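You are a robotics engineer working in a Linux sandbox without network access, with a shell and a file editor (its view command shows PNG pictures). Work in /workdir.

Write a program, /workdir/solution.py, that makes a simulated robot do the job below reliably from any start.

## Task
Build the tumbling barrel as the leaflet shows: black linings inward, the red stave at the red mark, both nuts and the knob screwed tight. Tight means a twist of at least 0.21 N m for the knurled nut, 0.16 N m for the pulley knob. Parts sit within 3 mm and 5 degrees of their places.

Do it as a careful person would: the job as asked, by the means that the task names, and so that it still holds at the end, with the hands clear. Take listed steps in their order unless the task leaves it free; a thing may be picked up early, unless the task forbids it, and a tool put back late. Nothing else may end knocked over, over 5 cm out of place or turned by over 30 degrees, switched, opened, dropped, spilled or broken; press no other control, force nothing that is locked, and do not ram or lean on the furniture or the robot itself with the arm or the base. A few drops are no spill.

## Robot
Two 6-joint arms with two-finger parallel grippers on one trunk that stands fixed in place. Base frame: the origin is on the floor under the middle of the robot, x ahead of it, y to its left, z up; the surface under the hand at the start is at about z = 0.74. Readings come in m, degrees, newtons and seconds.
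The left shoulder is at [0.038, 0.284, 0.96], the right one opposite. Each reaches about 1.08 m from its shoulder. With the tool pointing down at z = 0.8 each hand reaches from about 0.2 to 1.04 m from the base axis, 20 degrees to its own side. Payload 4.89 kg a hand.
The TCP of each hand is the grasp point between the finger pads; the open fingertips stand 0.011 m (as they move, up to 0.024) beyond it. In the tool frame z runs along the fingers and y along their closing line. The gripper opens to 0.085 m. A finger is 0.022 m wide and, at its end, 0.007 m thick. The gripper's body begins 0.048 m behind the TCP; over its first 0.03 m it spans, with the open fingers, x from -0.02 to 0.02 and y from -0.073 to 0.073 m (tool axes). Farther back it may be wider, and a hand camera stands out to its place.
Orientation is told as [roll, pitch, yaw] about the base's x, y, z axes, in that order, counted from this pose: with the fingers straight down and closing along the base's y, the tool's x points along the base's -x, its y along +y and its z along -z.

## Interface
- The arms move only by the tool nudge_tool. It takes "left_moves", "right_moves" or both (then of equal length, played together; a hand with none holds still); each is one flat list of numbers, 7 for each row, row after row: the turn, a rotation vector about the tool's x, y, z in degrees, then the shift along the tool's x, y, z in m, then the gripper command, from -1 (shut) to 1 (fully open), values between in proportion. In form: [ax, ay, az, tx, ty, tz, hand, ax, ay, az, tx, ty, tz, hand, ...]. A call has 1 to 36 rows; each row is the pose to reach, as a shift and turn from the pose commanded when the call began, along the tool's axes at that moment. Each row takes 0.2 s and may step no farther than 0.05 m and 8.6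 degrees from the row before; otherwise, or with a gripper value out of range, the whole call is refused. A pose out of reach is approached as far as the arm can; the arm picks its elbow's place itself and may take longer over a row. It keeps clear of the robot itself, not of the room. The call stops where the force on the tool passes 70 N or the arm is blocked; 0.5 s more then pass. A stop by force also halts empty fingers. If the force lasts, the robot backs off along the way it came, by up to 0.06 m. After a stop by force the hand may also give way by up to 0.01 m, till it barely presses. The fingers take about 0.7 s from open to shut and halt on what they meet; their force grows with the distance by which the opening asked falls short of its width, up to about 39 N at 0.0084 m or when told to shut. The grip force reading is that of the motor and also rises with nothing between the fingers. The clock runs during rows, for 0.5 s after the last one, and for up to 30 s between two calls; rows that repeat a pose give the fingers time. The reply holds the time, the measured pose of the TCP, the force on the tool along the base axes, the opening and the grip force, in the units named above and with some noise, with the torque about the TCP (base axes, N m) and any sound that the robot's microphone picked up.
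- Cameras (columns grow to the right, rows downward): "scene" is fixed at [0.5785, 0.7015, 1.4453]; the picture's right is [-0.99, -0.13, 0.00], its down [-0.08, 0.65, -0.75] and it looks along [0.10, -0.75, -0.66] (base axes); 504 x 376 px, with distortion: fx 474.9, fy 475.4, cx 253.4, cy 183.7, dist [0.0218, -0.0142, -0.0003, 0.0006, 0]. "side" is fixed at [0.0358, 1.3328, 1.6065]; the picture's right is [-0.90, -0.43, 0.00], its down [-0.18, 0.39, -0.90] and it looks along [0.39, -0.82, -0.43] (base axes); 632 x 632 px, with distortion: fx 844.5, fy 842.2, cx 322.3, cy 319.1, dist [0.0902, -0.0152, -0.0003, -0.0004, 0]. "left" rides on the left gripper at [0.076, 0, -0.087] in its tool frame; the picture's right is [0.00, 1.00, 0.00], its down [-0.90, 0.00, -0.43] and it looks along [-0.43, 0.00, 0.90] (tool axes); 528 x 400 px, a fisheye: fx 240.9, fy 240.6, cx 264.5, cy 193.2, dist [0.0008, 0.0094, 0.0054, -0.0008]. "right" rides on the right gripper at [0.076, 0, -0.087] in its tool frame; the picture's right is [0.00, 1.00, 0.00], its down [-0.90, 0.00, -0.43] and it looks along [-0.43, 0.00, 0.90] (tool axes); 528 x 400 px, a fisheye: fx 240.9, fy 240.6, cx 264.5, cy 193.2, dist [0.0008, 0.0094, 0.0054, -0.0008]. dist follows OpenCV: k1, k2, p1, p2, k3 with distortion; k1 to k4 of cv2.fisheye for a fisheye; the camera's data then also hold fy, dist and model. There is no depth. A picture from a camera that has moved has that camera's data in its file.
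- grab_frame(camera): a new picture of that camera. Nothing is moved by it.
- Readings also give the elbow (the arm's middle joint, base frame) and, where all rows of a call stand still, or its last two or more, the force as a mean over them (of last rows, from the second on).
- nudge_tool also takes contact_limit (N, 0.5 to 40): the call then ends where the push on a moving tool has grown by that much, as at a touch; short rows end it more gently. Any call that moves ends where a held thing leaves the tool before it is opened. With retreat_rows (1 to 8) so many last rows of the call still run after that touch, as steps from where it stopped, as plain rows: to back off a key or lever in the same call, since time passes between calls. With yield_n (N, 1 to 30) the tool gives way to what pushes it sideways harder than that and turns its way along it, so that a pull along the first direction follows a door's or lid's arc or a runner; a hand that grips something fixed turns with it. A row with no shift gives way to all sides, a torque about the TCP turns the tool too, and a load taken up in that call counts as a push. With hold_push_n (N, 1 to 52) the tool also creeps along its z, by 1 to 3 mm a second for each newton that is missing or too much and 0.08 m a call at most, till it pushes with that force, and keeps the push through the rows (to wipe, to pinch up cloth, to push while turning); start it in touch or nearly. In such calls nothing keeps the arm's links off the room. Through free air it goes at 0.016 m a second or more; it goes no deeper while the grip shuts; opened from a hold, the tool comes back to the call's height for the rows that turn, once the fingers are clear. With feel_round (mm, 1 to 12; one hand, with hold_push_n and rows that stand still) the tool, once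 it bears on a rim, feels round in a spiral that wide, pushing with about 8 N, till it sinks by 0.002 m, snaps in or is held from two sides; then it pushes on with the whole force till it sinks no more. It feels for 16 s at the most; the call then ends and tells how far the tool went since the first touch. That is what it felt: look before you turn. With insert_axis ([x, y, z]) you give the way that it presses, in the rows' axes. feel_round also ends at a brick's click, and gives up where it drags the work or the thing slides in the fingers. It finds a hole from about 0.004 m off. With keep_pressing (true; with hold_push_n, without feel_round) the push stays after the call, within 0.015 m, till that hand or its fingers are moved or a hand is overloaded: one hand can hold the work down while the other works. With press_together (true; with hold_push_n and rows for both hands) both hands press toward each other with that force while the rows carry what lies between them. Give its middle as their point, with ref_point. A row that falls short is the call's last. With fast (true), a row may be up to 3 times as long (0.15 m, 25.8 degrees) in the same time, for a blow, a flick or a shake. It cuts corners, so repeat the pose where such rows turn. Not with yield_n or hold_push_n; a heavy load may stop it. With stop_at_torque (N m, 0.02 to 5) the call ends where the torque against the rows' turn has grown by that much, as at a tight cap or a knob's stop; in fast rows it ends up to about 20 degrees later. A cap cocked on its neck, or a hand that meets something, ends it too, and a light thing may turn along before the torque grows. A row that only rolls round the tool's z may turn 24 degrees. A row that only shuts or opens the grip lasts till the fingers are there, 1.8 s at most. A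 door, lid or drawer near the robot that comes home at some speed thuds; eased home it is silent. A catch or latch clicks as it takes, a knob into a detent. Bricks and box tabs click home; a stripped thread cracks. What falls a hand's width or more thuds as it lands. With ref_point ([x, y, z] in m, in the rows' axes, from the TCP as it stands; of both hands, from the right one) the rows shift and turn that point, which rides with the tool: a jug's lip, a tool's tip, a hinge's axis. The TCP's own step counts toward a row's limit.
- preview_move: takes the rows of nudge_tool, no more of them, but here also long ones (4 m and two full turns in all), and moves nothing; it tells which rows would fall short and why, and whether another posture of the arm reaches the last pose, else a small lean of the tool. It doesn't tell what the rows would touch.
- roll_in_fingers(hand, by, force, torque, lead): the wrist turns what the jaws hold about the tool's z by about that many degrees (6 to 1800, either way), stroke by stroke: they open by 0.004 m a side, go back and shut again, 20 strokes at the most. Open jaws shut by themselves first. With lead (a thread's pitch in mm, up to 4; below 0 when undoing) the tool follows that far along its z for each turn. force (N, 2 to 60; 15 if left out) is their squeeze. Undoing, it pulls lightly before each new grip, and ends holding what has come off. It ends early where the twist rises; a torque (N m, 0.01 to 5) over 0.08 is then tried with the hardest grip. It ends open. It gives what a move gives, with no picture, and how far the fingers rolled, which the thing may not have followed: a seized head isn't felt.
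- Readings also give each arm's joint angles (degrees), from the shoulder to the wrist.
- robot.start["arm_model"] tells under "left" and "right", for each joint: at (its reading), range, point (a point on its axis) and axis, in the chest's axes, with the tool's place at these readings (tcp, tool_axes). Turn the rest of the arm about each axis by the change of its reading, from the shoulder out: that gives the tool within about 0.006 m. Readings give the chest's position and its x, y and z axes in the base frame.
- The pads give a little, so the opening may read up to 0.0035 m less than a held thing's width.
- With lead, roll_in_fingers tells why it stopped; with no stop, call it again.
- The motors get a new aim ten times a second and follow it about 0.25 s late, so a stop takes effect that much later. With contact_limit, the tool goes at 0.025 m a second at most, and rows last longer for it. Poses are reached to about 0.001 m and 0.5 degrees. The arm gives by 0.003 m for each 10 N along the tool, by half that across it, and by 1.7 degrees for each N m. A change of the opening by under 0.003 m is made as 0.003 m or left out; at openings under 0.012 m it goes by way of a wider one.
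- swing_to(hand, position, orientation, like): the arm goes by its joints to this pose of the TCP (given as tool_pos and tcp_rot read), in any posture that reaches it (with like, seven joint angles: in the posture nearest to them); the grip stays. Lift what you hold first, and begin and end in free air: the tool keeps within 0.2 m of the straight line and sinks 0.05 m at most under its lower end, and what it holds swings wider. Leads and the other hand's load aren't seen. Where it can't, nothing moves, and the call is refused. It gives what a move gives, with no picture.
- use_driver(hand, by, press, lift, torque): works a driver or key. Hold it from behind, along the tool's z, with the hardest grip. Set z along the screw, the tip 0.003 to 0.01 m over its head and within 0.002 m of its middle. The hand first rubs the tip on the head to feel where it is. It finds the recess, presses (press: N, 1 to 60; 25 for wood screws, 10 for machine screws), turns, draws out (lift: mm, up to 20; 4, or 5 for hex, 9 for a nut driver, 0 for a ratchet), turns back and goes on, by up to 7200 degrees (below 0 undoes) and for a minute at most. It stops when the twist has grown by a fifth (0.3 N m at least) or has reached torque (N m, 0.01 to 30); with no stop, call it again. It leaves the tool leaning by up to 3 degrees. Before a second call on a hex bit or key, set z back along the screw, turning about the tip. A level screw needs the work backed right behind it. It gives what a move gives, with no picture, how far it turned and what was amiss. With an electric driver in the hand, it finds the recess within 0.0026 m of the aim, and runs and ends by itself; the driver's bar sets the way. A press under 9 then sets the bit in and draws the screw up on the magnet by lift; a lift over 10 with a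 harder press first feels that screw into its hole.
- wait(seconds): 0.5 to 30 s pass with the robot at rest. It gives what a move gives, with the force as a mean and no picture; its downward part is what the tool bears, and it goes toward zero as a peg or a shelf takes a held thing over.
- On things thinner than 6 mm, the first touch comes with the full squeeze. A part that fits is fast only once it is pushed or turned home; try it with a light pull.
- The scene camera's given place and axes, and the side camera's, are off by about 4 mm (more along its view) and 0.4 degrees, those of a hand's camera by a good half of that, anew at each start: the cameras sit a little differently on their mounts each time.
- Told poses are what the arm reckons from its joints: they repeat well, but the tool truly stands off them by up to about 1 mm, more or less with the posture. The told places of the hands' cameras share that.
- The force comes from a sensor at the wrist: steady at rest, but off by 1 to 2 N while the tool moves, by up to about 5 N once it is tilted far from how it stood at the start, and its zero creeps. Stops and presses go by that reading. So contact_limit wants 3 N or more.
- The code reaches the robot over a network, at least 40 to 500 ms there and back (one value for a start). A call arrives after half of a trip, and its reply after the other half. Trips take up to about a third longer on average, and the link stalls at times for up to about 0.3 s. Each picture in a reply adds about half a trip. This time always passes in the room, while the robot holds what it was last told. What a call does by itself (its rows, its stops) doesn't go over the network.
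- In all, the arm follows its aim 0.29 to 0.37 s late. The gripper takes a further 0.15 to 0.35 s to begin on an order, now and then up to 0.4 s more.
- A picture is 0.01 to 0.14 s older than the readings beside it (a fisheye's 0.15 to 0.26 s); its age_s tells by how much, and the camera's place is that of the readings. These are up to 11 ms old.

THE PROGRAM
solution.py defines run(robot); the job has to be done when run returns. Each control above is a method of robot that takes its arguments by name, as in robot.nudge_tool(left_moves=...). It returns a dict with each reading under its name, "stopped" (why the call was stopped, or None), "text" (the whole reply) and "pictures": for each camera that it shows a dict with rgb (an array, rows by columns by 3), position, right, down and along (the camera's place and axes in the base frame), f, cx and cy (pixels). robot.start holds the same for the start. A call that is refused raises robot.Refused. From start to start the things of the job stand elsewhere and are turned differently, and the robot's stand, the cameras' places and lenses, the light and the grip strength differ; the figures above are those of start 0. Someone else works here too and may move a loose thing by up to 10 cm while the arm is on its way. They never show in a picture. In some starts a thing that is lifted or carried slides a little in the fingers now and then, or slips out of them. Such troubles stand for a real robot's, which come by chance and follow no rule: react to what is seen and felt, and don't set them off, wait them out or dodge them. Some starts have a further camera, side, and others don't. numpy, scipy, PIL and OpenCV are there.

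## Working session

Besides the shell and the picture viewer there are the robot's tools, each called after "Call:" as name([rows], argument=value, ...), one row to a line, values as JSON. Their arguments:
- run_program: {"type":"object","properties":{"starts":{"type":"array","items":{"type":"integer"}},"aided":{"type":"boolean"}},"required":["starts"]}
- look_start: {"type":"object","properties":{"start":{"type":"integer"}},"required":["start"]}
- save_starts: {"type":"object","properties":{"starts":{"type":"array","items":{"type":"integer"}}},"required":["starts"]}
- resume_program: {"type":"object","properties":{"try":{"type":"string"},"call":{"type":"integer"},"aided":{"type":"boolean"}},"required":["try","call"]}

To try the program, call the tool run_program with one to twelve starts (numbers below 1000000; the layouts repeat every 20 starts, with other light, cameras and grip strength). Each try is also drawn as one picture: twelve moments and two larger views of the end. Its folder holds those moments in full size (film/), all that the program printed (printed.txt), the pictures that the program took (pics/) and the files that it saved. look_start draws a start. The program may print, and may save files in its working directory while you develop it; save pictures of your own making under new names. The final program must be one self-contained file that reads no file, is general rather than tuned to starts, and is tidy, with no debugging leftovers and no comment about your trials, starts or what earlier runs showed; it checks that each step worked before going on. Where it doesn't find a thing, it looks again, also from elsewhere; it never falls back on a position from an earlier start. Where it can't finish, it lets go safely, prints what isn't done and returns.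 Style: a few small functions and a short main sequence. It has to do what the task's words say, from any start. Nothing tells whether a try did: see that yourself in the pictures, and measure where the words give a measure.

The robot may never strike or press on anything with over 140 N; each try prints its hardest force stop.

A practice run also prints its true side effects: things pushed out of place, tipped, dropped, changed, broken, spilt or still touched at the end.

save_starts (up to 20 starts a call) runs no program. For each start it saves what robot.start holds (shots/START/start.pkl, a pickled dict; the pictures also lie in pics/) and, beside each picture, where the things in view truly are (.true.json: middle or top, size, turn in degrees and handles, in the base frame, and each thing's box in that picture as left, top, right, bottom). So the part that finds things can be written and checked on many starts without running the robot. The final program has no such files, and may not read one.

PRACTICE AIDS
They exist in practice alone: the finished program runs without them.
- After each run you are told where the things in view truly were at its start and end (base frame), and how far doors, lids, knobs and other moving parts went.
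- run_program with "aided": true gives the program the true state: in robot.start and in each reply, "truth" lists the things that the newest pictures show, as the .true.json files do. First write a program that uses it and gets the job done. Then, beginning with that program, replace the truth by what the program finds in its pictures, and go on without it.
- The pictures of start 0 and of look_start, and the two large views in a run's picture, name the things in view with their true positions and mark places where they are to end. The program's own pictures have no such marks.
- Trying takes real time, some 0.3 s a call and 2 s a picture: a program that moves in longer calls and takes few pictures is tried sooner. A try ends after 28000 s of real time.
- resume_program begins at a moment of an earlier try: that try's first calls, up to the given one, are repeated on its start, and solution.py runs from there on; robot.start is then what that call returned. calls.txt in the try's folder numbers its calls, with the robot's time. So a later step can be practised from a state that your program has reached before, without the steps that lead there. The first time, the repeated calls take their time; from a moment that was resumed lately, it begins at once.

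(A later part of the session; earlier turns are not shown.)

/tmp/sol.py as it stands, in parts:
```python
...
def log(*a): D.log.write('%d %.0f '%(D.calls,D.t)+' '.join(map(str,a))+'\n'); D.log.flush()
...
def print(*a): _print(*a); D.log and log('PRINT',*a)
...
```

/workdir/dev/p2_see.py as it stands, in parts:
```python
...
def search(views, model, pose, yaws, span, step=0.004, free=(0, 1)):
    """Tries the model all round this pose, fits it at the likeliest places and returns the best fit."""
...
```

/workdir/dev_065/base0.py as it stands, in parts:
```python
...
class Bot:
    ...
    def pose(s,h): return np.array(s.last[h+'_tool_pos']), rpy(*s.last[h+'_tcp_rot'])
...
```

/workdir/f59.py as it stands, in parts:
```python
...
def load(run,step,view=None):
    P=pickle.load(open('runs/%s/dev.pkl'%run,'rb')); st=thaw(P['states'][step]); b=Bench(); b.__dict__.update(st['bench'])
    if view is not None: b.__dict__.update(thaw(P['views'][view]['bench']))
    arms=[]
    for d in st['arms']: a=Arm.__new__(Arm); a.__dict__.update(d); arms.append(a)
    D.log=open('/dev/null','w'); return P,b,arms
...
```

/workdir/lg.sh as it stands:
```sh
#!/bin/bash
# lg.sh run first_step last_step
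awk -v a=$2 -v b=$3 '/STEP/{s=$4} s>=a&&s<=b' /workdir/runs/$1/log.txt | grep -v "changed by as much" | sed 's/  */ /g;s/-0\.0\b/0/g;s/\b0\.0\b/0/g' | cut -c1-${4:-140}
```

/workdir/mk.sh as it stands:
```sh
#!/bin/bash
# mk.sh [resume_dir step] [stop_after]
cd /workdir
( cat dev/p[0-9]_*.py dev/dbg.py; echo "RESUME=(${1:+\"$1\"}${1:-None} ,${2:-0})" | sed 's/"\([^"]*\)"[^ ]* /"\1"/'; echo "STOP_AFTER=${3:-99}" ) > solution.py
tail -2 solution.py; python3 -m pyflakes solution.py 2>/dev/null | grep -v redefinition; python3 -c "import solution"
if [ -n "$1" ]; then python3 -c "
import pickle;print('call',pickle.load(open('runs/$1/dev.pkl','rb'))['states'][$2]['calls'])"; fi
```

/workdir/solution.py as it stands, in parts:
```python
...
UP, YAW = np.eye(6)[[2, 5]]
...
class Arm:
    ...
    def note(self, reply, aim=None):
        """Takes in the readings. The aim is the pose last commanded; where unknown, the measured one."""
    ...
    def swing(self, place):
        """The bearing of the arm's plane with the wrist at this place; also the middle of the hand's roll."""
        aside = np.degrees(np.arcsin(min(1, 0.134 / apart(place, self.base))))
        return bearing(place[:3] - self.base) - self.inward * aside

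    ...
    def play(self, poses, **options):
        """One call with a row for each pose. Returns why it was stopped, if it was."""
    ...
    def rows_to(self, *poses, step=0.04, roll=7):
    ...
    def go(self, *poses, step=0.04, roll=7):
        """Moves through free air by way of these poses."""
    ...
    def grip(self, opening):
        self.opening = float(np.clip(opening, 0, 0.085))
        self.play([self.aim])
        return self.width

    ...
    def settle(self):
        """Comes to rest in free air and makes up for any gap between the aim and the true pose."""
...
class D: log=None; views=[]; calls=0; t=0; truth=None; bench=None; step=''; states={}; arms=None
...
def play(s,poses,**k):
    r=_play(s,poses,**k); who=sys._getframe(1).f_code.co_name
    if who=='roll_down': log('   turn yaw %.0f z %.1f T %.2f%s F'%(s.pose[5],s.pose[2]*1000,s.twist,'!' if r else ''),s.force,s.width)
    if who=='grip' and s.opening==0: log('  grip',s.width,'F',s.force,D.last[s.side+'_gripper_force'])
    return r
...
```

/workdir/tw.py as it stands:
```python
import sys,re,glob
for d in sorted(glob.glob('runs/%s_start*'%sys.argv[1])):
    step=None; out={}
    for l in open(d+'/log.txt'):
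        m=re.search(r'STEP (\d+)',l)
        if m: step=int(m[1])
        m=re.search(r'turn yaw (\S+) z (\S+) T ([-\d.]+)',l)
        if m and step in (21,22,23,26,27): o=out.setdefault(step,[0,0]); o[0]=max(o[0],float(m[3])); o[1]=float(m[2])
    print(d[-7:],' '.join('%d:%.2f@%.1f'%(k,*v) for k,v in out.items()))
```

Call:
run_program(starts=[74,75,76,77,78,79,80,81,82,83,84,85])

```text
start 74: the program ran to its end; ended at 1621 s after 807 calls; force stops 0; side effects: none; picture: runs/066_start74/film.png
truly, at the start (base frame, m): barrel foot middle [0.796, -0.078, 0.824], turned -93.0 degrees; barrel stave middle [0.753, 0.233, 0.806], turned 91.0 degrees; barrel stave middle [0.803, 0.234, 0.806], turned 91.0 degrees; barrel stave middle [0.852, 0.235, 0.806], turned 91.0 degrees; barrel stave middle [0.902, 0.237, 0.806], turned 91.0 degrees; red hatch stave middle [0.755, 0.153, 0.806], turned 91.0 degrees; barrel stave middle [0.805, 0.154, 0.806], turned 91.0 degrees; barrel stave middle [0.855, 0.155, 0.806], turned 91.0 degrees; barrel stave middle [0.904, 0.157, 0.806], turned 91.0 degrees; lifter bar middle [0.786, 0.299, 0.8], turned -89.0 degrees; lifter bar middle [0.866, 0.301, 0.8], turned -89.0 degrees; barrel top plate middle [0.835, -0.317, 0.776], turned -7.0 degrees; nylon spacer middle [0.687, -0.225, 0.744], turned 72.0 degrees; nylon spacer middle [0.598, -0.068, 0.744], turned -76.0 degrees; belt pulley middle [0.616, -0.536, 0.748], turned 4.0 degrees; knurled nut middle [0.643, -0.31, 0.746], turned 146.0 degrees
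truly, at the end (base frame, m): barrel foot middle [0.712, -0.02, 0.824], turned -93.0 degrees; barrel stave middle [0.769, -0.046, 0.812], turned -115.0 degrees; barrel stave middle [0.739, 0.038, 0.812], turned -25.0 degrees; barrel stave middle [0.691, 0.04, 0.812], turned 19.0 degrees; barrel stave middle [0.655, 0.008, 0.812], turned 64.0 degrees; red hatch stave middle [0.653, -0.04, 0.812], turned 109.0 degrees; barrel stave middle [0.685, -0.076, 0.812], turned 155.0 degrees; barrel stave middle [0.734, -0.078, 0.812], turned -161.0 degrees; barrel stave middle [0.772, 0.002, 0.812], turned -70.0 degrees; lifter bar middle [0.714, 0.011, 0.806], turned -92.0 degrees; lifter bar middle [0.711, -0.049, 0.806], turned -93.0 degrees; barrel top plate middle [0.712, -0.019, 0.9], turned -93.0 degrees; nylon spacer middle [0.707, -0.105, 0.886], turned 69.0 degrees; nylon spacer middle [0.716, 0.065, 0.886], turned -57.0 degrees; belt pulley middle [0.712, -0.019, 0.914], turned 89.0 degrees; knurled nut middle [0.717, 0.065, 0.897], turned -138.0 degrees
Trouble with the top plate: the top plate is no longer where it was.
The barrel is built.
calls 807 t 1620.8 views 101

start 75: the program ran to its end; ended at 1614 s after 850 calls; force stops 0; side effects: none; picture: runs/066_start75/film.png
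truly, at the start (base frame, m): barrel foot middle [0.753, -0.017, 0.824], turned 179.0 degrees; barrel stave middle [0.614, 0.236, 0.806], turned 114.0 degrees; barrel stave middle [0.659, 0.256, 0.806], turned 114.0 degrees; barrel stave middle [0.705, 0.276, 0.806], turned 114.0 degrees; barrel stave middle [0.751, 0.297, 0.806], turned 114.0 degrees; red hatch stave middle [0.646, 0.163, 0.806], turned 114.0 degrees; barrel stave middle [0.692, 0.183, 0.806], turned 114.0 degrees; barrel stave middle [0.738, 0.203, 0.806], turned 114.0 degrees; barrel stave middle [0.783, 0.224, 0.806], turned 114.0 degrees; lifter bar middle [0.619, 0.31, 0.8], turned -66.0 degrees; lifter bar middle [0.692, 0.342, 0.8], turned -66.0 degrees; barrel top plate middle [0.729, -0.251, 0.776], turned -94.0 degrees; nylon spacer middle [0.587, 0.024, 0.744], turned -1.0 degrees; nylon spacer middle [0.83, -0.394, 0.744], turned 147.0 degrees; belt pulley middle [0.678, -0.471, 0.748], turned 56.0 degrees; knurled nut middle [0.555, -0.24, 0.746], turned -82.0 degrees
truly, at the end (base frame, m): barrel foot middle [0.721, -0.006, 0.824], turned 179.0 degrees; barrel stave middle [0.744, -0.064, 0.812], turned -158.0 degrees; barrel stave middle [0.779, -0.031, 0.812], turned -113.0 degrees; barrel stave middle [0.779, 0.018, 0.812], turned -68.0 degrees; barrel stave middle [0.746, 0.051, 0.812], turned -23.0 degrees; red hatch stave middle [0.698, 0.052, 0.812], turned 22.0 degrees; barrel stave middle [0.663, 0.018, 0.812], turned 66.0 degrees; barrel stave middle [0.662, -0.029, 0.812], turned 112.0 degrees; barrel stave middle [0.696, -0.064, 0.812], turned 157.0 degrees; lifter bar middle [0.751, -0.007, 0.806], turned -1.0 degrees; lifter bar middle [0.691, -0.006, 0.806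], turned 0.0 degrees; barrel top plate middle [0.722, -0.006, 0.9], turned -1.0 degrees; nylon spacer middle [0.806, -0.008, 0.886], turned -2.0 degrees; nylon spacer middle [0.636, -0.004, 0.886], turned -179.0 degrees; belt pulley middle [0.722, -0.006, 0.914], turned 179.0 degrees; knurled nut middle [0.806, -0.007, 0.897], turned 36.0 degrees
Trouble with the nut: the fingers missed the nut.
The barrel is built.
calls 850 t 1614.0 views 113

start 76: the program ran to its end; ended at 1400 s after 724 calls; force stops 0; side effects: none; picture: runs/066_start76/film.png
truly, at the start (base frame, m): barrel foot middle [0.721, -0.016, 0.824], turned -89.0 degrees; barrel stave middle [0.647, 0.306, 0.806], turned 66.0 degrees; barrel stave middle [0.693, 0.286, 0.806], turned 66.0 degrees; barrel stave middle [0.739, 0.266, 0.806], turned 66.0 degrees; barrel stave middle [0.785, 0.246, 0.806], turned 66.0 degrees; red hatch stave middle [0.615, 0.233, 0.806], turned 66.0 degrees; barrel stave middle [0.661, 0.213, 0.806], turned 66.0 degrees; barrel stave middle [0.707, 0.193, 0.806], turned 66.0 degrees; barrel stave middle [0.752, 0.172, 0.806], turned 66.0 degrees; lifter bar middle [0.706, 0.351, 0.8], turned -114.0 degrees; lifter bar middle [0.779, 0.319, 0.8], turned -114.0 degrees; barrel top plate middle [0.827, -0.296, 0.776], turned -89.0 degrees; nylon spacer middle [0.574, -0.134, 0.744], turned -27.0 degrees; nylon spacer middle [0.897, -0.099, 0.744], turned -160.0 degrees; belt pulley middle [0.575, -0.368, 0.748], turned 74.0 degrees; knurled nut middle [0.664, -0.152, 0.746], turned -179.0 degrees
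truly, at the end (base frame, m): barrel foot middle [0.721, -0.016, 0.824], turned -89.0 degrees; barrel stave middle [0.663, 0.008, 0.812], turned 68.0 degrees; barrel stave middle [0.696, 0.042, 0.812], turned 23.0 degrees; barrel stave middle [0.743, 0.043, 0.812], turned -21.0 degrees; barrel stave middle [0.778, 0.01, 0.812], turned -66.0 degrees; red hatch stave middle [0.664, -0.041, 0.812], turned 114.0 degrees; barrel stave middle [0.78, -0.038, 0.812], turned -111.0 degrees; barrel stave middle [0.747, -0.073, 0.812], turned -156.0 degrees; barrel stave middle [0.698, -0.074, 0.812], turned 159.0 degrees; lifter bar middle [0.72, 0.014, 0.806], turned 92.0 degrees; lifter bar middle [0.722, -0.046, 0.806], turned 91.0 degrees; barrel top plate middle [0.721, -0.016, 0.9], turned -89.0 degrees; nylon spacer middle [0.719, 0.069, 0.886], turned -26.0 degrees; nylon spacer middle [0.722, -0.101, 0.886], turned -176.0 degrees; belt pulley middle [0.72, -0.016, 0.914], turned 91.0 degrees; knurled nut middle [0.723, -0.101, 0.897], turned -80.0 degrees
The barrel is built.
calls 724 t 1399.8 views 82

start 77: the program ran to its end; ended at 1601 s after 789 calls; force stops 0; side effects: none; picture: runs/066_start77/film.png
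truly, at the start (base frame, m): barrel foot middle [0.729, 0.007, 0.824], turned -90.0 degrees; barrel stave middle [0.653, 0.31, 0.806], turned 84.0 degrees; barrel stave middle [0.703, 0.305, 0.806], turned 84.0 degrees; barrel stave middle [0.752, 0.299, 0.806], turned 84.0 degrees; barrel stave middle [0.802, 0.294, 0.806], turned 84.0 degrees; red hatch stave middle [0.645, 0.23, 0.806], turned 84.0 degrees; barrel stave middle [0.694, 0.225, 0.806], turned 84.0 degrees; barrel stave middle [0.744, 0.22, 0.806], turned 84.0 degrees; barrel stave middle [0.794, 0.215, 0.806], turned 84.0 degrees; lifter bar middle [0.694, 0.371, 0.8], turned -96.0 degrees; lifter bar middle [0.774, 0.363, 0.8], turned -96.0 degrees; barrel top plate middle [0.716, -0.249, 0.776], turned -71.0 degrees; nylon spacer middle [0.588, 0.003, 0.744], turned 95.0 degrees; nylon spacer middle [0.659, -0.454, 0.744], turned -157.0 degrees; belt pulley middle [0.589, -0.485, 0.748], turned -164.0 degrees; knurled nut middle [0.548, -0.197, 0.746], turned 51.0 degrees
truly, at the end (base frame, m): barrel foot middle [0.729, 0.007, 0.824], turned -91.0 degrees; barrel stave middle [0.671, 0.032, 0.812], turned 67.0 degrees; barrel stave middle [0.706, 0.065, 0.812], turned 21.0 degrees; barrel stave middle [0.787, 0.03, 0.812], turned -68.0 degrees; barrel stave middle [0.753, 0.065, 0.812], turned -24.0 degrees; red hatch stave middle [0.671, -0.017, 0.812], turned 111.0 degrees; barrel stave middle [0.787, -0.018, 0.812], turned -114.0 degrees; barrel stave middle [0.705, -0.051, 0.812], turned 156.0 degrees; barrel stave middle [0.752, -0.052, 0.812], turned -159.0 degrees; lifter bar middle [0.729, 0.037, 0.806], turned 89.0 degrees; lifter bar middle [0.728, -0.023, 0.806], turned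 89.0 degrees; barrel top plate middle [0.728, 0.007, 0.9], turned -91.0 degrees; nylon spacer middle [0.727, -0.078, 0.886], turned 17.0 degrees; nylon spacer middle [0.73, 0.093, 0.886], turned -122.0 degrees; belt pulley middle [0.729, 0.007, 0.914], turned 0.0 degrees; knurled nut middle [0.728, -0.078, 0.897], turned 136.0 degrees
Trouble with the spacer: the fingers missed the spacer.
The barrel is built.
calls 789 t 1600.7 views 99

start 78: the program ran to its end; ended at 1715 s after 780 calls; force stops 0; side effects: none; picture: runs/066_start78/film.png
truly, at the start (base frame, m): barrel foot middle [0.583, -0.002, 0.824], turned -83.0 degrees; barrel stave middle [0.586, 0.256, 0.806], turned 102.0 degrees; barrel stave middle [0.635, 0.267, 0.806], turned 102.0 degrees; barrel stave middle [0.683, 0.278, 0.806], turned 102.0 degrees; barrel stave middle [0.732, 0.288, 0.806], turned 102.0 degrees; red hatch stave middle [0.603, 0.178, 0.806], turned 102.0 degrees; barrel stave middle [0.652, 0.189, 0.806], turned 102.0 degrees; barrel stave middle [0.7, 0.199, 0.806], turned 102.0 degrees; barrel stave middle [0.749, 0.21, 0.806], turned 102.0 degrees; lifter bar middle [0.606, 0.327, 0.8], turned -78.0 degrees; lifter bar middle [0.684, 0.344, 0.8], turned -78.0 degrees; barrel top plate middle [0.678, -0.3, 0.776], turned 175.0 degrees; nylon spacer middle [0.441, 0.187, 0.744], turned 58.0 degrees; nylon spacer middle [0.43, 0.003, 0.744], turned 77.0 degrees; belt pulley middle [0.469, -0.385, 0.748], turned 61.0 degrees; knurled nut middle [0.512, -0.233, 0.746], turned -8.0 degrees
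truly, at the end (base frame, m): barrel foot middle [0.584, -0.001, 0.824], turned -83.0 degrees; barrel stave middle [0.645, -0.019, 0.812], turned -106.0 degrees; barrel stave middle [0.6, 0.059, 0.812], turned -16.0 degrees; barrel stave middle [0.553, 0.054, 0.812], turned 29.0 degrees; barrel stave middle [0.523, 0.015, 0.812], turned 74.0 degrees; red hatch stave middle [0.529, -0.033, 0.812], turned 119.0 degrees; barrel stave middle [0.567, -0.062, 0.812], turned 164.0 degrees; barrel stave middle [0.614, -0.056, 0.812], turned -151.0 degrees; barrel stave middle [0.638, 0.031, 0.812], turned -60.0 degrees; lifter bar middle [0.58, 0.029, 0.806], turned -83.0 degrees; lifter bar middle [0.587, -0.031, 0.806], turned -83.0 degrees; barrel top plate middle [0.584, -0.001, 0.9], turned 96.0 degrees; nylon spacer middle [0.593, -0.086, 0.886], turned 18.0 degrees; nylon spacer middle [0.574, 0.083, 0.886], turned 65.0 degrees; belt pulley middle [0.584, -0.001, 0.914], turned 92.0 degrees; knurled nut middle [0.594, -0.086, 0.897], turned 87.0 degrees
Trouble with the top plate: the top plate is no longer where it was.
The barrel is built.
calls 780 t 1714.5 views 96

start 79: the program ran to its end; ended at 1791 s after 881 calls; force stops 0; side effects: none; picture: runs/066_start79/film.png
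truly, at the start (base frame, m): barrel foot middle [0.822, -0.025, 0.824], turned 84.0 degrees; barrel stave middle [0.727, 0.272, 0.806], turned 93.0 degrees; barrel stave middle [0.777, 0.274, 0.806], turned 93.0 degrees; barrel stave middle [0.827, 0.276, 0.806], turned 93.0 degrees; barrel stave middle [0.877, 0.278, 0.806], turned 93.0 degrees; red hatch stave middle [0.731, 0.192, 0.806], turned 93.0 degrees; barrel stave middle [0.781, 0.194, 0.806], turned 93.0 degrees; barrel stave middle [0.831, 0.196, 0.806], turned 93.0 degrees; barrel stave middle [0.881, 0.199, 0.806], turned 93.0 degrees; lifter bar middle [0.759, 0.338, 0.8], turned -87.0 degrees; lifter bar middle [0.839, 0.342, 0.8], turned -87.0 degrees; barrel top plate middle [0.841, -0.263, 0.776], turned 1.0 degrees; nylon spacer middle [0.663, -0.049, 0.744], turned -111.0 degrees; nylon spacer middle [0.652, 0.044, 0.744], turned 122.0 degrees; belt pulley middle [0.792, -0.427, 0.748], turned -116.0 degrees; knurled nut middle [0.692, -0.244, 0.746], turned 44.0 degrees
truly, at the end (base frame, m): barrel foot middle [0.724, 0.0, 0.824], turned 85.0 degrees; barrel stave middle [0.664, -0.019, 0.812], turned 107.0 degrees; barrel stave middle [0.694, -0.056, 0.812], turned 152.0 degrees; barrel stave middle [0.743, -0.06, 0.812], turned -163.0 degrees; barrel stave middle [0.78, -0.029, 0.812], turned -118.0 degrees; red hatch stave middle [0.784, 0.019, 0.812], turned -73.0 degrees; barrel stave middle [0.753, 0.056, 0.812], turned -28.0 degrees; barrel stave middle [0.705, 0.06, 0.812], turned 17.0 degrees; barrel stave middle [0.668, 0.029, 0.812], turned 62.0 degrees; lifter bar middle [0.721, -0.03, 0.806], turned 84.0 degrees; lifter bar middle [0.726, 0.03, 0.806], turned 84.0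 degrees; barrel top plate middle [0.725, 0.0, 0.9], turned -95.0 degrees; nylon spacer middle [0.716, -0.085, 0.886], turned -119.0 degrees; nylon spacer middle [0.732, 0.084, 0.886], turned 140.0 degrees; belt pulley middle [0.725, 0.0, 0.914], turned -96.0 degrees; knurled nut middle [0.732, 0.085, 0.897], turned -99.0 degrees
Trouble with bringing the foot within reach: the spacer has slipped out of the fingers.
Trouble with the nut: the nut has slipped out of the fingers.
Trouble with the pulley: the pulley has slipped out of the fingers.
The barrel is built.
calls 881 t 1790.7 views 127

start 80: the program ran to its end; ended at 1428 s after 736 calls; force stops 0; side effects: none; picture: runs/066_start80/film.png
truly, at the start (base frame, m): barrel foot middle [0.779, -0.047, 0.824], turned -89.0 degrees; barrel stave middle [0.669, 0.235, 0.806], turned 103.0 degrees; barrel stave middle [0.717, 0.246, 0.806], turned 103.0 degrees; barrel stave middle [0.766, 0.258, 0.806], turned 103.0 degrees; barrel stave middle [0.815, 0.269, 0.806], turned 103.0 degrees; red hatch stave middle [0.686, 0.157, 0.806], turned 103.0 degrees; barrel stave middle [0.735, 0.168, 0.806], turned 103.0 degrees; barrel stave middle [0.784, 0.18, 0.806], turned 103.0 degrees; barrel stave middle [0.833, 0.191, 0.806], turned 103.0 degrees; lifter bar middle [0.688, 0.307, 0.8], turned -77.0 degrees; lifter bar middle [0.766, 0.324, 0.8], turned -77.0 degrees; barrel top plate middle [0.841, -0.343, 0.776], turned -87.0 degrees; nylon spacer middle [0.591, 0.014, 0.744], turned 117.0 degrees; nylon spacer middle [0.688, -0.197, 0.744], turned 82.0 degrees; belt pulley middle [0.597, -0.475, 0.748], turned -9.0 degrees; knurled nut middle [0.695, -0.352, 0.746], turned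 -25.0 degrees
truly, at the end (base frame, m): barrel foot middle [0.716, -0.014, 0.824], turned -90.0 degrees; barrel stave middle [0.774, 0.011, 0.812], turned -67.0 degrees; barrel stave middle [0.739, 0.045, 0.812], turned -22.0 degrees; barrel stave middle [0.691, 0.045, 0.812], turned 23.0 degrees; barrel stave middle [0.657, 0.01, 0.812], turned 68.0 degrees; red hatch stave middle [0.658, -0.038, 0.812], turned 113.0 degrees; barrel stave middle [0.693, -0.072, 0.812], turned 158.0 degrees; barrel stave middle [0.741, -0.072, 0.812], turned -157.0 degrees; barrel stave middle [0.775, -0.037, 0.812], turned -112.0 degrees; lifter bar middle [0.716, 0.016, 0.806], turned -90.0 degrees; lifter bar middle [0.716, -0.044, 0.806], turned -89.0 degrees; barrel top plate middle [0.716, -0.014, 0.9], turned -90.0 degrees; nylon spacer middle [0.716, -0.099, 0.886], turned 108.0 degrees; nylon spacer middle [0.715, 0.071, 0.886], turned 81.0 degrees; belt pulley middle [0.716, -0.014, 0.914], turned -4.0 degrees; knurled nut middle [0.717, -0.099, 0.897], turned 74.0 degrees
The barrel is built.
calls 736 t 1428.2 views 89

start 81: the program ran to its end; ended at 1674 s after 746 calls; force stops 0; side effects: none; picture: runs/066_start81/film.png
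truly, at the start (base frame, m): barrel foot middle [0.775, -0.012, 0.824], turned 13.0 degrees; barrel stave middle [0.699, 0.302, 0.806], turned 75.0 degrees; barrel stave middle [0.747, 0.289, 0.806], turned 75.0 degrees; barrel stave middle [0.796, 0.276, 0.806], turned 75.0 degrees; barrel stave middle [0.844, 0.262, 0.806], turned 75.0 degrees; red hatch stave middle [0.678, 0.225, 0.806], turned 75.0 degrees; barrel stave middle [0.726, 0.212, 0.806], turned 75.0 degrees; barrel stave middle [0.774, 0.198, 0.806], turned 75.0 degrees; barrel stave middle [0.823, 0.185, 0.806], turned 75.0 degrees; lifter bar middle [0.75, 0.355, 0.8], turned -105.0 degrees; lifter bar middle [0.827, 0.334, 0.8], turned -105.0 degrees; barrel top plate middle [0.84, -0.261, 0.776], turned -93.0 degrees; nylon spacer middle [0.582, -0.089, 0.744], turned 71.0 degrees; nylon spacer middle [0.593, 0.078, 0.744], turned 22.0 degrees; belt pulley middle [0.625, -0.447, 0.748], turned 70.0 degrees; knurled nut middle [0.623, -0.264, 0.746], turned -84.0 degrees
truly, at the end (base frame, m): barrel foot middle [0.721, 0.0, 0.824], turned 15.0 degrees; barrel stave middle [0.713, -0.063, 0.812], turned 173.0 degrees; barrel stave middle [0.671, -0.038, 0.812], turned 127.0 degrees; barrel stave middle [0.683, 0.049, 0.812], turned 37.0 degrees; barrel stave middle [0.659, 0.007, 0.812], turned 82.0 degrees; red hatch stave middle [0.76, -0.05, 0.812], turned -143.0 degrees; barrel stave middle [0.729, 0.062, 0.812], turned -8.0 degrees; barrel stave middle [0.783, -0.008, 0.812], turned -97.0 degrees; barrel stave middle [0.771, 0.039, 0.812], turned -53.0 degrees; lifter bar middle [0.692, -0.008, 0.806], turned -165.0 degrees; lifter bar middle [0.75, 0.008, 0.806], turned -165.0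 degrees; barrel top plate middle [0.721, -0.001, 0.9], turned 14.0 degrees; nylon spacer middle [0.639, -0.023, 0.886], turned 97.0 degrees; nylon spacer middle [0.803, 0.021, 0.886], turned 19.0 degrees; belt pulley middle [0.721, -0.001, 0.914], turned 107.0 degrees; knurled nut middle [0.639, -0.022, 0.897], turned 24.0 degrees
The barrel is built.
calls 746 t 1673.6 views 95

start 82: the program ran to its end; ended at 1446 s after 730 calls; force stops 0; side effects: none; picture: runs/066_start82/film.png
truly, at the start (base frame, m): barrel foot middle [0.585, -0.132, 0.824], turned -86.0 degrees; barrel stave middle [0.491, 0.197, 0.806], turned 73.0 degrees; barrel stave middle [0.539, 0.183, 0.806], turned 73.0 degrees; barrel stave middle [0.587, 0.168, 0.806], turned 73.0 degrees; barrel stave middle [0.634, 0.153, 0.806], turned 73.0 degrees; red hatch stave middle [0.467, 0.121, 0.806], turned 73.0 degrees; barrel stave middle [0.515, 0.106, 0.806], turned 73.0 degrees; barrel stave middle [0.563, 0.091, 0.806], turned 73.0 degrees; barrel stave middle [0.611, 0.077, 0.806], turned 73.0 degrees; lifter bar middle [0.544, 0.249, 0.8], turned -107.0 degrees; lifter bar middle [0.62, 0.225, 0.8], turned -107.0 degrees; barrel top plate middle [0.605, -0.362, 0.776], turned -87.0 degrees; nylon spacer middle [0.44, -0.192, 0.744], turned 139.0 degrees; nylon spacer middle [0.437, -0.081, 0.744], turned 179.0 degrees; belt pulley middle [0.853, -0.394, 0.748], turned 163.0 degrees; knurled nut middle [0.461, -0.302, 0.746], turned 81.0 degrees
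truly, at the end (base frame, m): barrel foot middle [0.586, -0.131, 0.824], turned -86.0 degrees; barrel stave middle [0.526, -0.112, 0.812], turned 72.0 degrees; barrel stave middle [0.557, -0.075, 0.812], turned 27.0 degrees; barrel stave middle [0.605, -0.071, 0.812], turned -18.0 degrees; barrel stave middle [0.642, -0.102, 0.812], turned -63.0 degrees; red hatch stave middle [0.53, -0.159, 0.812], turned 117.0 degrees; barrel stave middle [0.646, -0.15, 0.812], turned -108.0 degrees; barrel stave middle [0.615, -0.187, 0.812], turned -153.0 degrees; barrel stave middle [0.567, -0.191, 0.812], turned 162.0 degrees; lifter bar middle [0.584, -0.101, 0.806], turned 94.0 degrees; lifter bar middle [0.588, -0.161, 0.806], turned 94.0 degrees; barrel top plate middle [0.586, -0.131, 0.9], turned -86.0 degrees; nylon spacer middle [0.579, -0.046, 0.886], turned 177.0 degrees; nylon spacer middle [0.591, -0.216, 0.886], turned 154.0 degrees; belt pulley middle [0.586, -0.132, 0.914], turned -176.0 degrees; knurled nut middle [0.592, -0.216, 0.897], turned 161.0 degrees
Trouble with the nut: the fingers missed the nut.
The barrel is built.
calls 730 t 1445.5 views 91

start 83: the program ran to its end; ended at 1654 s after 715 calls; force stops 0; side effects: none; picture: runs/066_start83/film.png
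truly, at the start (base frame, m): barrel foot middle [0.736, -0.005, 0.824], turned -82.0 degrees; barrel stave middle [0.701, 0.29, 0.806], turned 83.0 degrees; barrel stave middle [0.751, 0.284, 0.806], turned 83.0 degrees; barrel stave middle [0.801, 0.278, 0.806], turned 83.0 degrees; barrel stave middle [0.85, 0.271, 0.806], turned 83.0 degrees; red hatch stave middle [0.692, 0.211, 0.806], turned 83.0 degrees; barrel stave middle [0.741, 0.204, 0.806], turned 83.0 degrees; barrel stave middle [0.791, 0.198, 0.806], turned 83.0 degrees; barrel stave middle [0.84, 0.192, 0.806], turned 83.0 degrees; lifter bar middle [0.744, 0.35, 0.8], turned -97.0 degrees; lifter bar middle [0.824, 0.34, 0.8], turned -97.0 degrees; barrel top plate middle [0.759, -0.259, 0.776], turned -164.0 degrees; nylon spacer middle [0.549, -0.161, 0.744], turned -51.0 degrees; nylon spacer middle [0.569, 0.108, 0.744], turned 99.0 degrees; belt pulley middle [0.642, -0.476, 0.748], turned -113.0 degrees; knurled nut middle [0.535, -0.229, 0.746], turned 163.0 degrees
truly, at the end (base frame, m): barrel foot middle [0.723, -0.001, 0.824], turned -82.0 degrees; barrel stave middle [0.691, 0.053, 0.812], turned 30.0 degrees; barrel stave middle [0.777, 0.031, 0.812], turned -59.0 degrees; barrel stave middle [0.738, 0.06, 0.812], turned -15.0 degrees; barrel stave middle [0.662, 0.015, 0.812], turned 75.0 degrees; red hatch stave middle [0.668, -0.033, 0.812], turned 120.0 degrees; barrel stave middle [0.707, -0.062, 0.812], turned 165.0 degrees; barrel stave middle [0.756, -0.055, 0.812], turned -150.0 degrees; barrel stave middle [0.784, -0.016, 0.812], turned -105.0 degrees; lifter bar middle [0.718, 0.029, 0.806], turned 98.0 degrees; lifter bar middle [0.727, -0.031, 0.806], turned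 98.0 degrees; barrel top plate middle [0.723, -0.001, 0.9], turned -83.0 degrees; nylon spacer middle [0.71, 0.083, 0.886], turned -52.0 degrees; nylon spacer middle [0.733, -0.086, 0.886], turned 76.0 degrees; belt pulley middle [0.723, -0.001, 0.914], turned 3.0 degrees; knurled nut middle [0.734, -0.085, 0.897], turned -116.0 degrees
The barrel is built.
calls 715 t 1653.4 views 88

start 84: the program ran to its end; ended at 1667 s after 779 calls; force stops 0; side effects: none; picture: runs/066_start84/film.png
truly, at the start (base frame, m): barrel foot middle [0.845, -0.003, 0.824], turned -104.0 degrees; barrel stave middle [0.688, 0.3, 0.806], turned 75.0 degrees; barrel stave middle [0.737, 0.287, 0.806], turned 75.0 degrees; barrel stave middle [0.785, 0.274, 0.806], turned 75.0 degrees; barrel stave middle [0.833, 0.262, 0.806], turned 75.0 degrees; red hatch stave middle [0.668, 0.223, 0.806], turned 75.0 degrees; barrel stave middle [0.716, 0.21, 0.806], turned 75.0 degrees; barrel stave middle [0.765, 0.197, 0.806], turned 75.0 degrees; barrel stave middle [0.813, 0.184, 0.806], turned 75.0 degrees; lifter bar middle [0.739, 0.354, 0.8], turned -105.0 degrees; lifter bar middle [0.816, 0.333, 0.8], turned -105.0 degrees; barrel top plate middle [0.868, -0.259, 0.776], turned 7.0 degrees; nylon spacer middle [0.706, -0.389, 0.744], turned 106.0 degrees; nylon spacer middle [0.674, -0.061, 0.744], turned 175.0 degrees; belt pulley middle [0.803, -0.472, 0.748], turned -50.0 degrees; knurled nut middle [0.683, -0.183, 0.746], turned 96.0 degrees
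truly, at the end (base frame, m): barrel foot middle [0.722, -0.001, 0.824], turned -103.0 degrees; barrel stave middle [0.671, 0.036, 0.812], turned 54.0 degrees; barrel stave middle [0.712, 0.061, 0.812], turned 9.0 degrees; barrel stave middle [0.784, 0.01, 0.812], turned -80.0 degrees; barrel stave middle [0.759, 0.05, 0.812], turned -36.0 degrees; red hatch stave middle [0.661, -0.011, 0.812], turned 99.0 degrees; barrel stave middle [0.775, -0.037, 0.812], turned -125.0 degrees; barrel stave middle [0.687, -0.053, 0.812], turned 145.0 degrees; barrel stave middle [0.734, -0.063, 0.812], turned -171.0 degrees; lifter bar middle [0.729, 0.028, 0.806], turned 77.0 degrees; lifter bar middle [0.716, -0.03, 0.806], turned 77.0 degrees; barrel top plate middle [0.722, -0.001, 0.9], turned 76.0 degrees; nylon spacer middle [0.741, 0.082, 0.886], turned 145.0 degrees; nylon spacer middle [0.702, -0.084, 0.886], turned 109.0 degrees; belt pulley middle [0.723, -0.001, 0.914], turned 77.0 degrees; knurled nut middle [0.703, -0.084, 0.897], turned -41.0 degrees
The barrel is built.
calls 779 t 1666.7 views 93

start 85: the program ran to its end; ended at 1714 s after 741 calls; force stops 0; side effects: none; picture: runs/066_start85/film.png
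truly, at the start (base frame, m): barrel foot middle [0.607, 0.003, 0.824], turned -93.0 degrees; barrel stave middle [0.563, 0.249, 0.806], turned 113.0 degrees; barrel stave middle [0.609, 0.269, 0.806], turned 113.0 degrees; barrel stave middle [0.655, 0.289, 0.806], turned 113.0 degrees; barrel stave middle [0.701, 0.308, 0.806], turned 113.0 degrees; red hatch stave middle [0.595, 0.176, 0.806], turned 113.0 degrees; barrel stave middle [0.641, 0.195, 0.806], turned 113.0 degrees; barrel stave middle [0.687, 0.215, 0.806], turned 113.0 degrees; barrel stave middle [0.733, 0.235, 0.806], turned 113.0 degrees; lifter bar middle [0.57, 0.323, 0.8], turned -67.0 degrees; lifter bar middle [0.643, 0.354, 0.8], turned -67.0 degrees; barrel top plate middle [0.669, -0.254, 0.776], turned -110.0 degrees; nylon spacer middle [0.768, 0.085, 0.744], turned -141.0 degrees; nylon spacer middle [0.407, 0.027, 0.744], turned -179.0 degrees; belt pulley middle [0.559, -0.456, 0.748], turned 29.0 degrees; knurled nut middle [0.462, -0.158, 0.746], turned -72.0 degrees
truly, at the end (base frame, m): barrel foot middle [0.606, 0.003, 0.824], turned -94.0 degrees; barrel stave middle [0.663, -0.025, 0.812], turned -116.0 degrees; barrel stave middle [0.634, 0.059, 0.812], turned -27.0 degrees; barrel stave middle [0.586, 0.063, 0.812], turned 18.0 degrees; barrel stave middle [0.55, 0.03, 0.812], turned 63.0 degrees; red hatch stave middle [0.547, -0.017, 0.812], turned 108.0 degrees; barrel stave middle [0.577, -0.053, 0.812], turned 153.0 degrees; barrel stave middle [0.626, -0.057, 0.812], turned -162.0 degrees; barrel stave middle [0.667, 0.022, 0.812], turned -72.0 degrees; lifter bar middle [0.608, 0.032, 0.806], turned -94.0 degrees; lifter bar middle [0.604, -0.027, 0.806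], turned -94.0 degrees; barrel top plate middle [0.607, 0.004, 0.9], turned -95.0 degrees; nylon spacer middle [0.599, -0.082, 0.886], turned -98.0 degrees; nylon spacer middle [0.612, 0.088, 0.886], turned 164.0 degrees; belt pulley middle [0.607, 0.004, 0.914], turned 81.0 degrees; knurled nut middle [0.6, -0.082, 0.897], turned 7.0 degrees
The barrel is built.
calls 741 t 1713.5 views 89
```

```bash
cd /workdir && python3 tw.py 066 | cut -c1-110; python3 - <<'E'
import pickle,glob
n=0
for f in sorted(glob.glob('runs/*/dev.pkl')):
    try: P=pickle.load(open(f,'rb'))
    except Exception as e: continue
    V=P.get('views',[]) if isinstance(P,dict) else []
    rows=[]
    for v in V:
        if not v.get('truth') or not any(w in v['step'] for w in ('pulley','knob')): continue
        T={t['name']:t for t in v['truth']}
        p=T.get('belt pulley'); pl=T.get('barrel top plate'); ft=T.get('barrel foot')
        if p and pl and ft and abs(p['centre'][2]-.914)<.003:
            w=lambda a:(a+45)%90-45
            rows.append('%s:%+.1f/%+.1f'%(v['step'].split()[0],w(p['yaw']-pl['yaw']),w(pl['yaw']-ft['yaw'])))
            last=p
    if rows: print(f[5:-8],*rows); n+=1
if n: print(last)
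E
```

```text
start74 21:0.35@915.4 22:0.36@915.5 23:0.38@916.0 26:0.31@944.8 27:0.31@946.5
start75 21:0.29@916.0 22:0.36@915.5 23:0.29@915.6 26:0.29@945.3 27:0.41@946.1
start76 21:0.41@915.5 22:0.38@915.2 23:0.43@915.5 26:0.28@945.2 27:0.79@946.5
start77 21:0.40@915.1 22:0.37@915.6 23:0.52@915.0 26:0.28@945.1 27:0.30@946.7
start78 21:0.20@914.8 22:0.25@915.8 23:0.21@914.1 26:0.29@945.6 27:0.32@946.9
start79 21:0.56@915.6 22:0.35@915.5 23:0.60@915.4 26:0.31@944.8 27:0.31@946.6
start80 21:0.40@915.3 22:0.39@915.2 23:0.59@915.5 26:0.36@945.0 27:0.29@946.3
start81 21:0.45@915.5 22:0.37@915.6 23:0.53@914.9 26:0.28@944.8 27:0.29@946.6
start82 21:0.36@915.1 22:0.37@915.2 23:0.49@915.4 26:0.37@944.8 27:0.75@946.1
start83 21:0.35@915.6 22:0.31@914.8 23:0.37@915.8 26:0.28@944.9 27:0.44@946.9
start84 21:0.34@915.3 22:0.35@914.7 23:0.33@915.2 26:0.31@945.1 27:0.32@946.3
start85 21:0.36@915.0 22:0.36@914.8 23:0.41@915.2 26:0.37@945.2 27:0.44@946.5
018_start2 25:+1.0/+0.0 25:+1.0/+0.0
020_start3 25:+2.0/-1.0 25:+2.0/-1.0 25:+2.0/-1.0 26:+2.0/-1.0
020_start8 25:-1.0/-1.0 25:-1.0/-1.0 26:-1.0/-1.0
022_start11 25:+1.0/+0.0 25:+1.0/+0.0 26:+1.0/+0.0 27:+1.0/+0.0
022_start12 25:+0.0/+0.0 25:+0.0/+0.0 25:+0.0/+0.0 26:+0.0/+0.0 27:-4.0/+0.0
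022_start13 25:+3.0/-1.0 25:+3.0/-1.0 26:+3.0/-1.0 27:-4.0/-1.0
022_start14 25:+2.0/+0.0 25:+2.0/+0.0 25:+2.0/+0.0 26:+2.0/+0.0 27:-4.0/+0.0
022_start15 25:+1.0/+0.0 25:+1.0/+0.0 25:+1.0/+0.0 26:+1.0/+0.0 27:-4.0/+0.0
022_start16 25:+1.0/+0.0 25:+1.0/+0.0 25:+1.0/+0.0 26:+1.0/+0.0 27:-4.0/+0.0
022_start17 25:+2.0/+0.0 25:+2.0/+0.0 25:+2.0/+0.0 26:+2.0/+0.0 27:-4.0/+0.0
022_start18 25:+1.0/-1.0 25:+1.0/-1.0 25:+1.0/-1.0 26:+1.0/-1.0 27:+0.0/-1.0
022_start6 25:+1.0/-1.0 25:+1.0/-1.0 25:+1.0/-1.0 26:+0.0/-1.0 27:+0.0/-1.0
035_start25 25:+0.0/+0.0 25:+0.0/+0.0 25:+0.0/+0.0 25:+0.0/+0.0 25:+0.0/+0.0 26:+0.0/+0.0 27:-4.0/+0.0
{'name': 'belt pulley', 'centre': [0.607, 0.003, 0.914], 'size': [0.055, 0.055, 0.016], 'yaw': -8.0, 'tilt': 0, 'foot_top_z': [0.906, 0.922]}
```

```bash
cd /workdir && ./lg.sh 066_start78 19 23 100 | grep -v "look\|fit \|feel" | sed 's/ F \[[^]]*\]//' | awk '{ $1="";$2=""; print }' | sed 's/turn yaw //' | paste -sd'|' | sed 's/| *STEP/\nSTEP/g; s/  */ /g' | cut -c1-1800
```

```text
 STEP 19 tightening the nut| grip 0.0276 21.8| 135 z 915.2 T 0.00 0.0276| 81 z 914.8 T -0.01 0.0276| 27 z 914.8 T -0.01 0.0271| -27 z 914.6 T -0.02 0.0271| -81 z 914.5 T 0.00 0.0271| grip 0.0271 22.1| 135 z 913.9 T 0.02 0.0271| 81 z 913.7 T 0.02 0.0271| 49 z 913.6 T -0.18! 0.0268
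STEP 20 tightening the nut| grip 0.0271 22.0| 121 z 915.0 T 0.01 0.0271| 67 z 914.9 T 0.00 0.0271| 13 z 914.6 T 0.01 0.0271| -41 z 914.4 T -0.01 0.0271| -95 z 914.4 T 0.02 0.0271| grip 0.0271 21.3| 121 z 914.1 T 0.03 0.0271| 67 z 913.6 T 0.07 0.0271| 48 z 913.6 T -0.16! 0.0268
STEP 21 tightening the nut| grip 0.0281 22.0| 135 z 915.8 T 0.13 0.0271| 81 z 915.7 T 0.15 0.0268| 27 z 915.4 T 0.03 0.0276| -13 z 914.9 T -0.14! 0.0271| -19 z 914.9 T 0.20 0.0276| -25 z 914.9 T 0.13 0.0281| -31 z 914.8 T 0.09 0.0281| -37 z 914.8 T -0.01 0.0276| -43 z 914.9 T 0.17 0.0268| -49 z 914.8 T 0.18 0.0276| -55 z 914.8 T 0.15 0.0281| -61 z 914.8 T 0.10 0.0281| -67 z 914.8 T 0.03 0.0276| -73 z 914.8 T 0.11 0.0271
STEP 22 tightening the nut| grip 0.0276 22.2| 163 z 916.0 T -0.23! 0.0268| 158 z 916.0 T 0.19 0.0271| 152 z 916.0 T 0.22 0.0271| 146 z 916.0 T 0.23 0.0271| 140 z 915.9 T 0.22 0.0271| 134 z 915.9 T 0.25 0.0271| 128 z 915.9 T 0.19 0.0276| 122 z 915.8 T 0.13 0.0281| 116 z 915.8 T 0.09 0.0281| 109 z 915.8 T 0.03 0.0276| 104 z 915.8 T 0.10 0.0271
STEP 23 tightening the nut| grip 0.0276 22.0| 164 z 914.4 T -0.14! 0.0271| 159 z 914.4 T 0.21 0.0276| 152 z 914.4 T 0.14 0.0281| 146 z 914.3 T 0.07 0.0281| 140 z 914.3 T 0.02 0.0276| 135 z 914.3 T 0.20 0.0268| 128 z 914.2 T 0.20 0.0276| 122 z 914.1 T 0.17 0.0281| 117 z 914.2 T 0.09 0.0281| 110 z 914.1 T 0.05 0.0276| 105 z 914.1 T 0.14 0.0271
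```

```bash
cd /workdir && python3 - <<'E'
import re,glob
rows=[]
for d in sorted(glob.glob('runs/0[3-6][0-9]_start*')):
    if d[5:8] not in('030','042','052','054','065','066'): continue
    step=None; out={}; F=[]
    for l in open(d+'/log.txt'):
        m=re.search(r'STEP (\d+)',l)
        if m: step=int(m[1])
        m=re.search(r'turn yaw (\S+) z (\S+) T ([-\d.]+)',l)
        if m and step in (21,22,23,26,27): out[step]=max(out.get(step,0),float(m[3]))
        m=re.search(r'  grip .*\] ([\d.]+)',l)
        if m and step in (21,22,23): F.append(float(m[1]))
    if 27 in out: rows.append((min(max(out[21],out[23]),out[22]),max(out[26],out[27]),sum(F)/len(F),d.split('start')[1]))
rows.sort(); print(len(rows)); print(' '.join('%s:%.2f/%.2f/%.0fN'%(r[3],*r[:3]) for r in rows[:24])); print('forces',sorted(round(r[2]) for r in rows))
E
./mk.sh 066_start78 21 23; ./lg.sh 066_start79 21 22 100 | grep "turn\|STEP" | sed 's/ F \[[^]]*\]//' | awk '{ $1="";$2=""; print }' | sed 's/turn yaw //' | paste -sd'|'
```

```text
63
78:0.21/0.32/22N 41:0.22/0.28/21N 45:0.25/0.38/21N 27:0.26/0.42/20N 53:0.29/0.33/20N 75:0.29/0.41/25N 72:0.30/0.29/23N 63:0.30/0.29/27N 22:0.30/0.47/20N 20:0.30/0.49/21N 25:0.31/0.40/27N 83:0.31/0.44/31N 40:0.32/0.32/26N 69:0.32/0.33/26N 26:0.32/0.38/23N 64:0.33/0.30/25N 52:0.33/0.30/28N 38:0.33/0.30/36N 30:0.33/0.31/33N 84:0.34/0.32/26N 62:0.34/0.52/26N 44:0.34/0.71/30N 46:0.35/0.30/31N 67:0.35/0.31/28N
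forces [20, 20, 20, 21, 21, 21, 22, 23, 23, 25, 25, 26, 26, 26, 26, 26, 26, 27, 27, 28, 28, 29, 29, 30, 31, 31, 31, 31, 31, 32, 33, 33, 33, 33, 34, 34, 34, 34, 35, 36, 36, 37, 38, 38, 39, 39, 39, 39, 40, 40, 40, 40, 41, 41, 41, 42, 42, 43, 43, 43, 44, 44, 45]
RESUME=("066_start78",21)
STOP_AFTER=23
call 596
  STEP 21 tightening the nut|  165 z 915.6 T -0.29! 0.0272|  161 z 915.6 T 0.56 0.0272|  STEP 22 tightening the nut|  155 z 915.6 T -0.18! 0.0272|  150 z 915.6 T 0.28 0.0272|  144 z 915.5 T 0.30 0.0272|  138 z 915.5 T 0.33 0.0272|  132 z 915.5 T 0.34 0.0268|  126 z 915.5 T 0.35 0.0268
```

```bash
cd /workdir && cat > dev/e24.py <<'E'
# how tight can a weak grip make the nut
def nut_yaw(arm):
    arm.robot.grab_frame(camera=arm.side)
    T=[t for t in D.truth if 'nut' in t['name']]
    t=min(T,key=lambda t:np.linalg.norm(t['centre']-arm.pose[:3])); return t['yaw']
_tighten=tighten
def tighten(arm,part,twist,beyond):
    y=nut_yaw(arm); _tighten(arm,part,twist,beyond); print('step',D.index,'yaw',y,'->',nut_yaw(arm))
    if D.index<22: return
    def rewind():
        arm.grip(part.width+.009); arm.go(arm.aim+(arm.swing(arm.aim)+155-arm.aim[5])*YAW,roll=23.5); arm.settle(); arm.grip(0)
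    rewind(); T=[]
    for _ in range(26): arm.play([arm.aim-1.5*YAW]); T.append(arm.twist)
    print(' fine',T,nut_yaw(arm))
    for roll in (6,23.5):
        rewind(); arm.play(arm.rows_to(arm.aim-210*YAW,roll=roll)); print(' roll',roll,nut_yaw(arm))
    rewind()
    try: arm.play(arm.rows_to(arm.aim-280*YAW,roll=70),fast=True); print(' fast',nut_yaw(arm))
    except arm.robot.Refused as e: print(' refused',e)
    rewind(); r=arm.robot.roll_in_fingers(hand='right',by=120,force=60,torque=.4); arm.note(r); print(' rif',nut_yaw(arm),r['text'][:260])
    arm.grip(0)
E
./mk.sh 066_start78 21 23; cat dev/e24.py >> solution.py
```

```text
RESUME=("066_start78",21)
STOP_AFTER=23
call 596
```

Call:
resume_program(try="066_start78", call=596, aided=true)

```text
start 78: the program ran to its end; ended at 1618 s after 185 calls; force stops 0; side effects: none; picture: runs/067_start78/film.png
truly, at the start (base frame, m): barrel foot middle [0.583, -0.002, 0.824], turned -83.0 degrees; barrel stave middle [0.586, 0.256, 0.806], turned 102.0 degrees; barrel stave middle [0.635, 0.267, 0.806], turned 102.0 degrees; barrel stave middle [0.683, 0.278, 0.806], turned 102.0 degrees; barrel stave middle [0.732, 0.288, 0.806], turned 102.0 degrees; red hatch stave middle [0.603, 0.178, 0.806], turned 102.0 degrees; barrel stave middle [0.652, 0.189, 0.806], turned 102.0 degrees; barrel stave middle [0.7, 0.199, 0.806], turned 102.0 degrees; barrel stave middle [0.749, 0.21, 0.806], turned 102.0 degrees; lifter bar middle [0.606, 0.327, 0.8], turned -78.0 degrees; lifter bar middle [0.684, 0.344, 0.8], turned -78.0 degrees; barrel top plate middle [0.678, -0.3, 0.776], turned 175.0 degrees; nylon spacer middle [0.441, 0.187, 0.744], turned 58.0 degrees; nylon spacer middle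 [0.43, 0.003, 0.744], turned 77.0 degrees; belt pulley middle [0.469, -0.385, 0.748], turned 61.0 degrees; knurled nut middle [0.512, -0.233, 0.746], turned -8.0 degrees
truly, at the end (base frame, m): barrel foot middle [0.584, -0.001, 0.824], turned -84.0 degrees; barrel stave middle [0.644, -0.019, 0.812], turned -106.0 degrees; barrel stave middle [0.6, 0.059, 0.812], turned -16.0 degrees; barrel stave middle [0.553, 0.054, 0.812], turned 29.0 degrees; barrel stave middle [0.523, 0.015, 0.812], turned 74.0 degrees; red hatch stave middle [0.529, -0.032, 0.812], turned 119.0 degrees; barrel stave middle [0.567, -0.062, 0.812], turned 164.0 degrees; barrel stave middle [0.614, -0.056, 0.812], turned -151.0 degrees; barrel stave middle [0.638, 0.03, 0.812], turned -61.0 degrees; lifter bar middle [0.58, 0.029, 0.806], turned -83.0 degrees; lifter bar middle [0.587, -0.031, 0.806], turned -84.0 degrees; barrel top plate middle [0.584, -0.001, 0.9], turned 96.0 degrees; nylon spacer middle [0.592, -0.086, 0.886], turned 9.0 degrees; nylon spacer middle [0.574, 0.083, 0.886], turned 60.0 degrees; belt pulley middle [0.469, -0.385, 0.748], turned 61.0 degrees; knurled nut middle [0.593, -0.086, 0.897], turned 76.0 degrees
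step 21 yaw 123.0 -> 123.0
step 22 yaw 123.0 -> 91.0
 fine [0.04, 0.01, -0.04, 0.01, 0.08, 0.12, 0.21, 0.16, 0.27, 0.26, 0.25, 0.18, 0.18, 0.15, 0.19, 0.14, 0.15, 0.15, 0.16, 0.12, 0.1, 0.1, 0.08, 0.08, 0.05, 0.03] 83.0
 roll 6 81.0
 roll 23.5 78.0
 refused row 1 steps farther than a row can; nothing moved
 rif 76.0 t: 1484.7
left_tool_pos: [0.3525, 0.4499, 1.4511]
left_tcp_rot: [0.3, 0.2, -0.2]
left_ft_force: [0.4, -0.1, -1.1]
left_mean force: [0.3, -0.1, -0.84]
left_torque: [0.05, 0.04, -0.01]
left_grip_width: 0.0199
left_gripper_force: 0.1
left_joint angles: [-32.6, -9
step 23 yaw 76.0 -> 76.0
 fine [0.19, 0.17, 0.15, 0.15, 0.12, 0.12, 0.12, 0.1, 0.09, 0.07, 0.05, 0.03, 0.01, -0.04, -0.03, 0.13, 0.16, 0.22, 0.21, 0.25, 0.24, 0.21, 0.2, 0.19, 0.16, 0.15] 76.0
 roll 6 76.0
 roll 23.5 76.0
 refused row 1 steps farther than a row can; nothing moved
 rif 76.0 t: 1612.8
left_tool_pos: [0.3525, 0.4499, 1.4511]
left_tcp_rot: [0.3, 0.2, -0.2]
left_ft_force: [0.2, -0.2, -0.7]
left_mean force: [0.09, -0.06, -0.64]
left_torque: [0.08, 0.0, -0.02]
left_grip_width: 0.0199
left_gripper_force: 0.1
left_joint angles: [-32.6, -
dev stop
calls 779 t 1618.0 views 3
```

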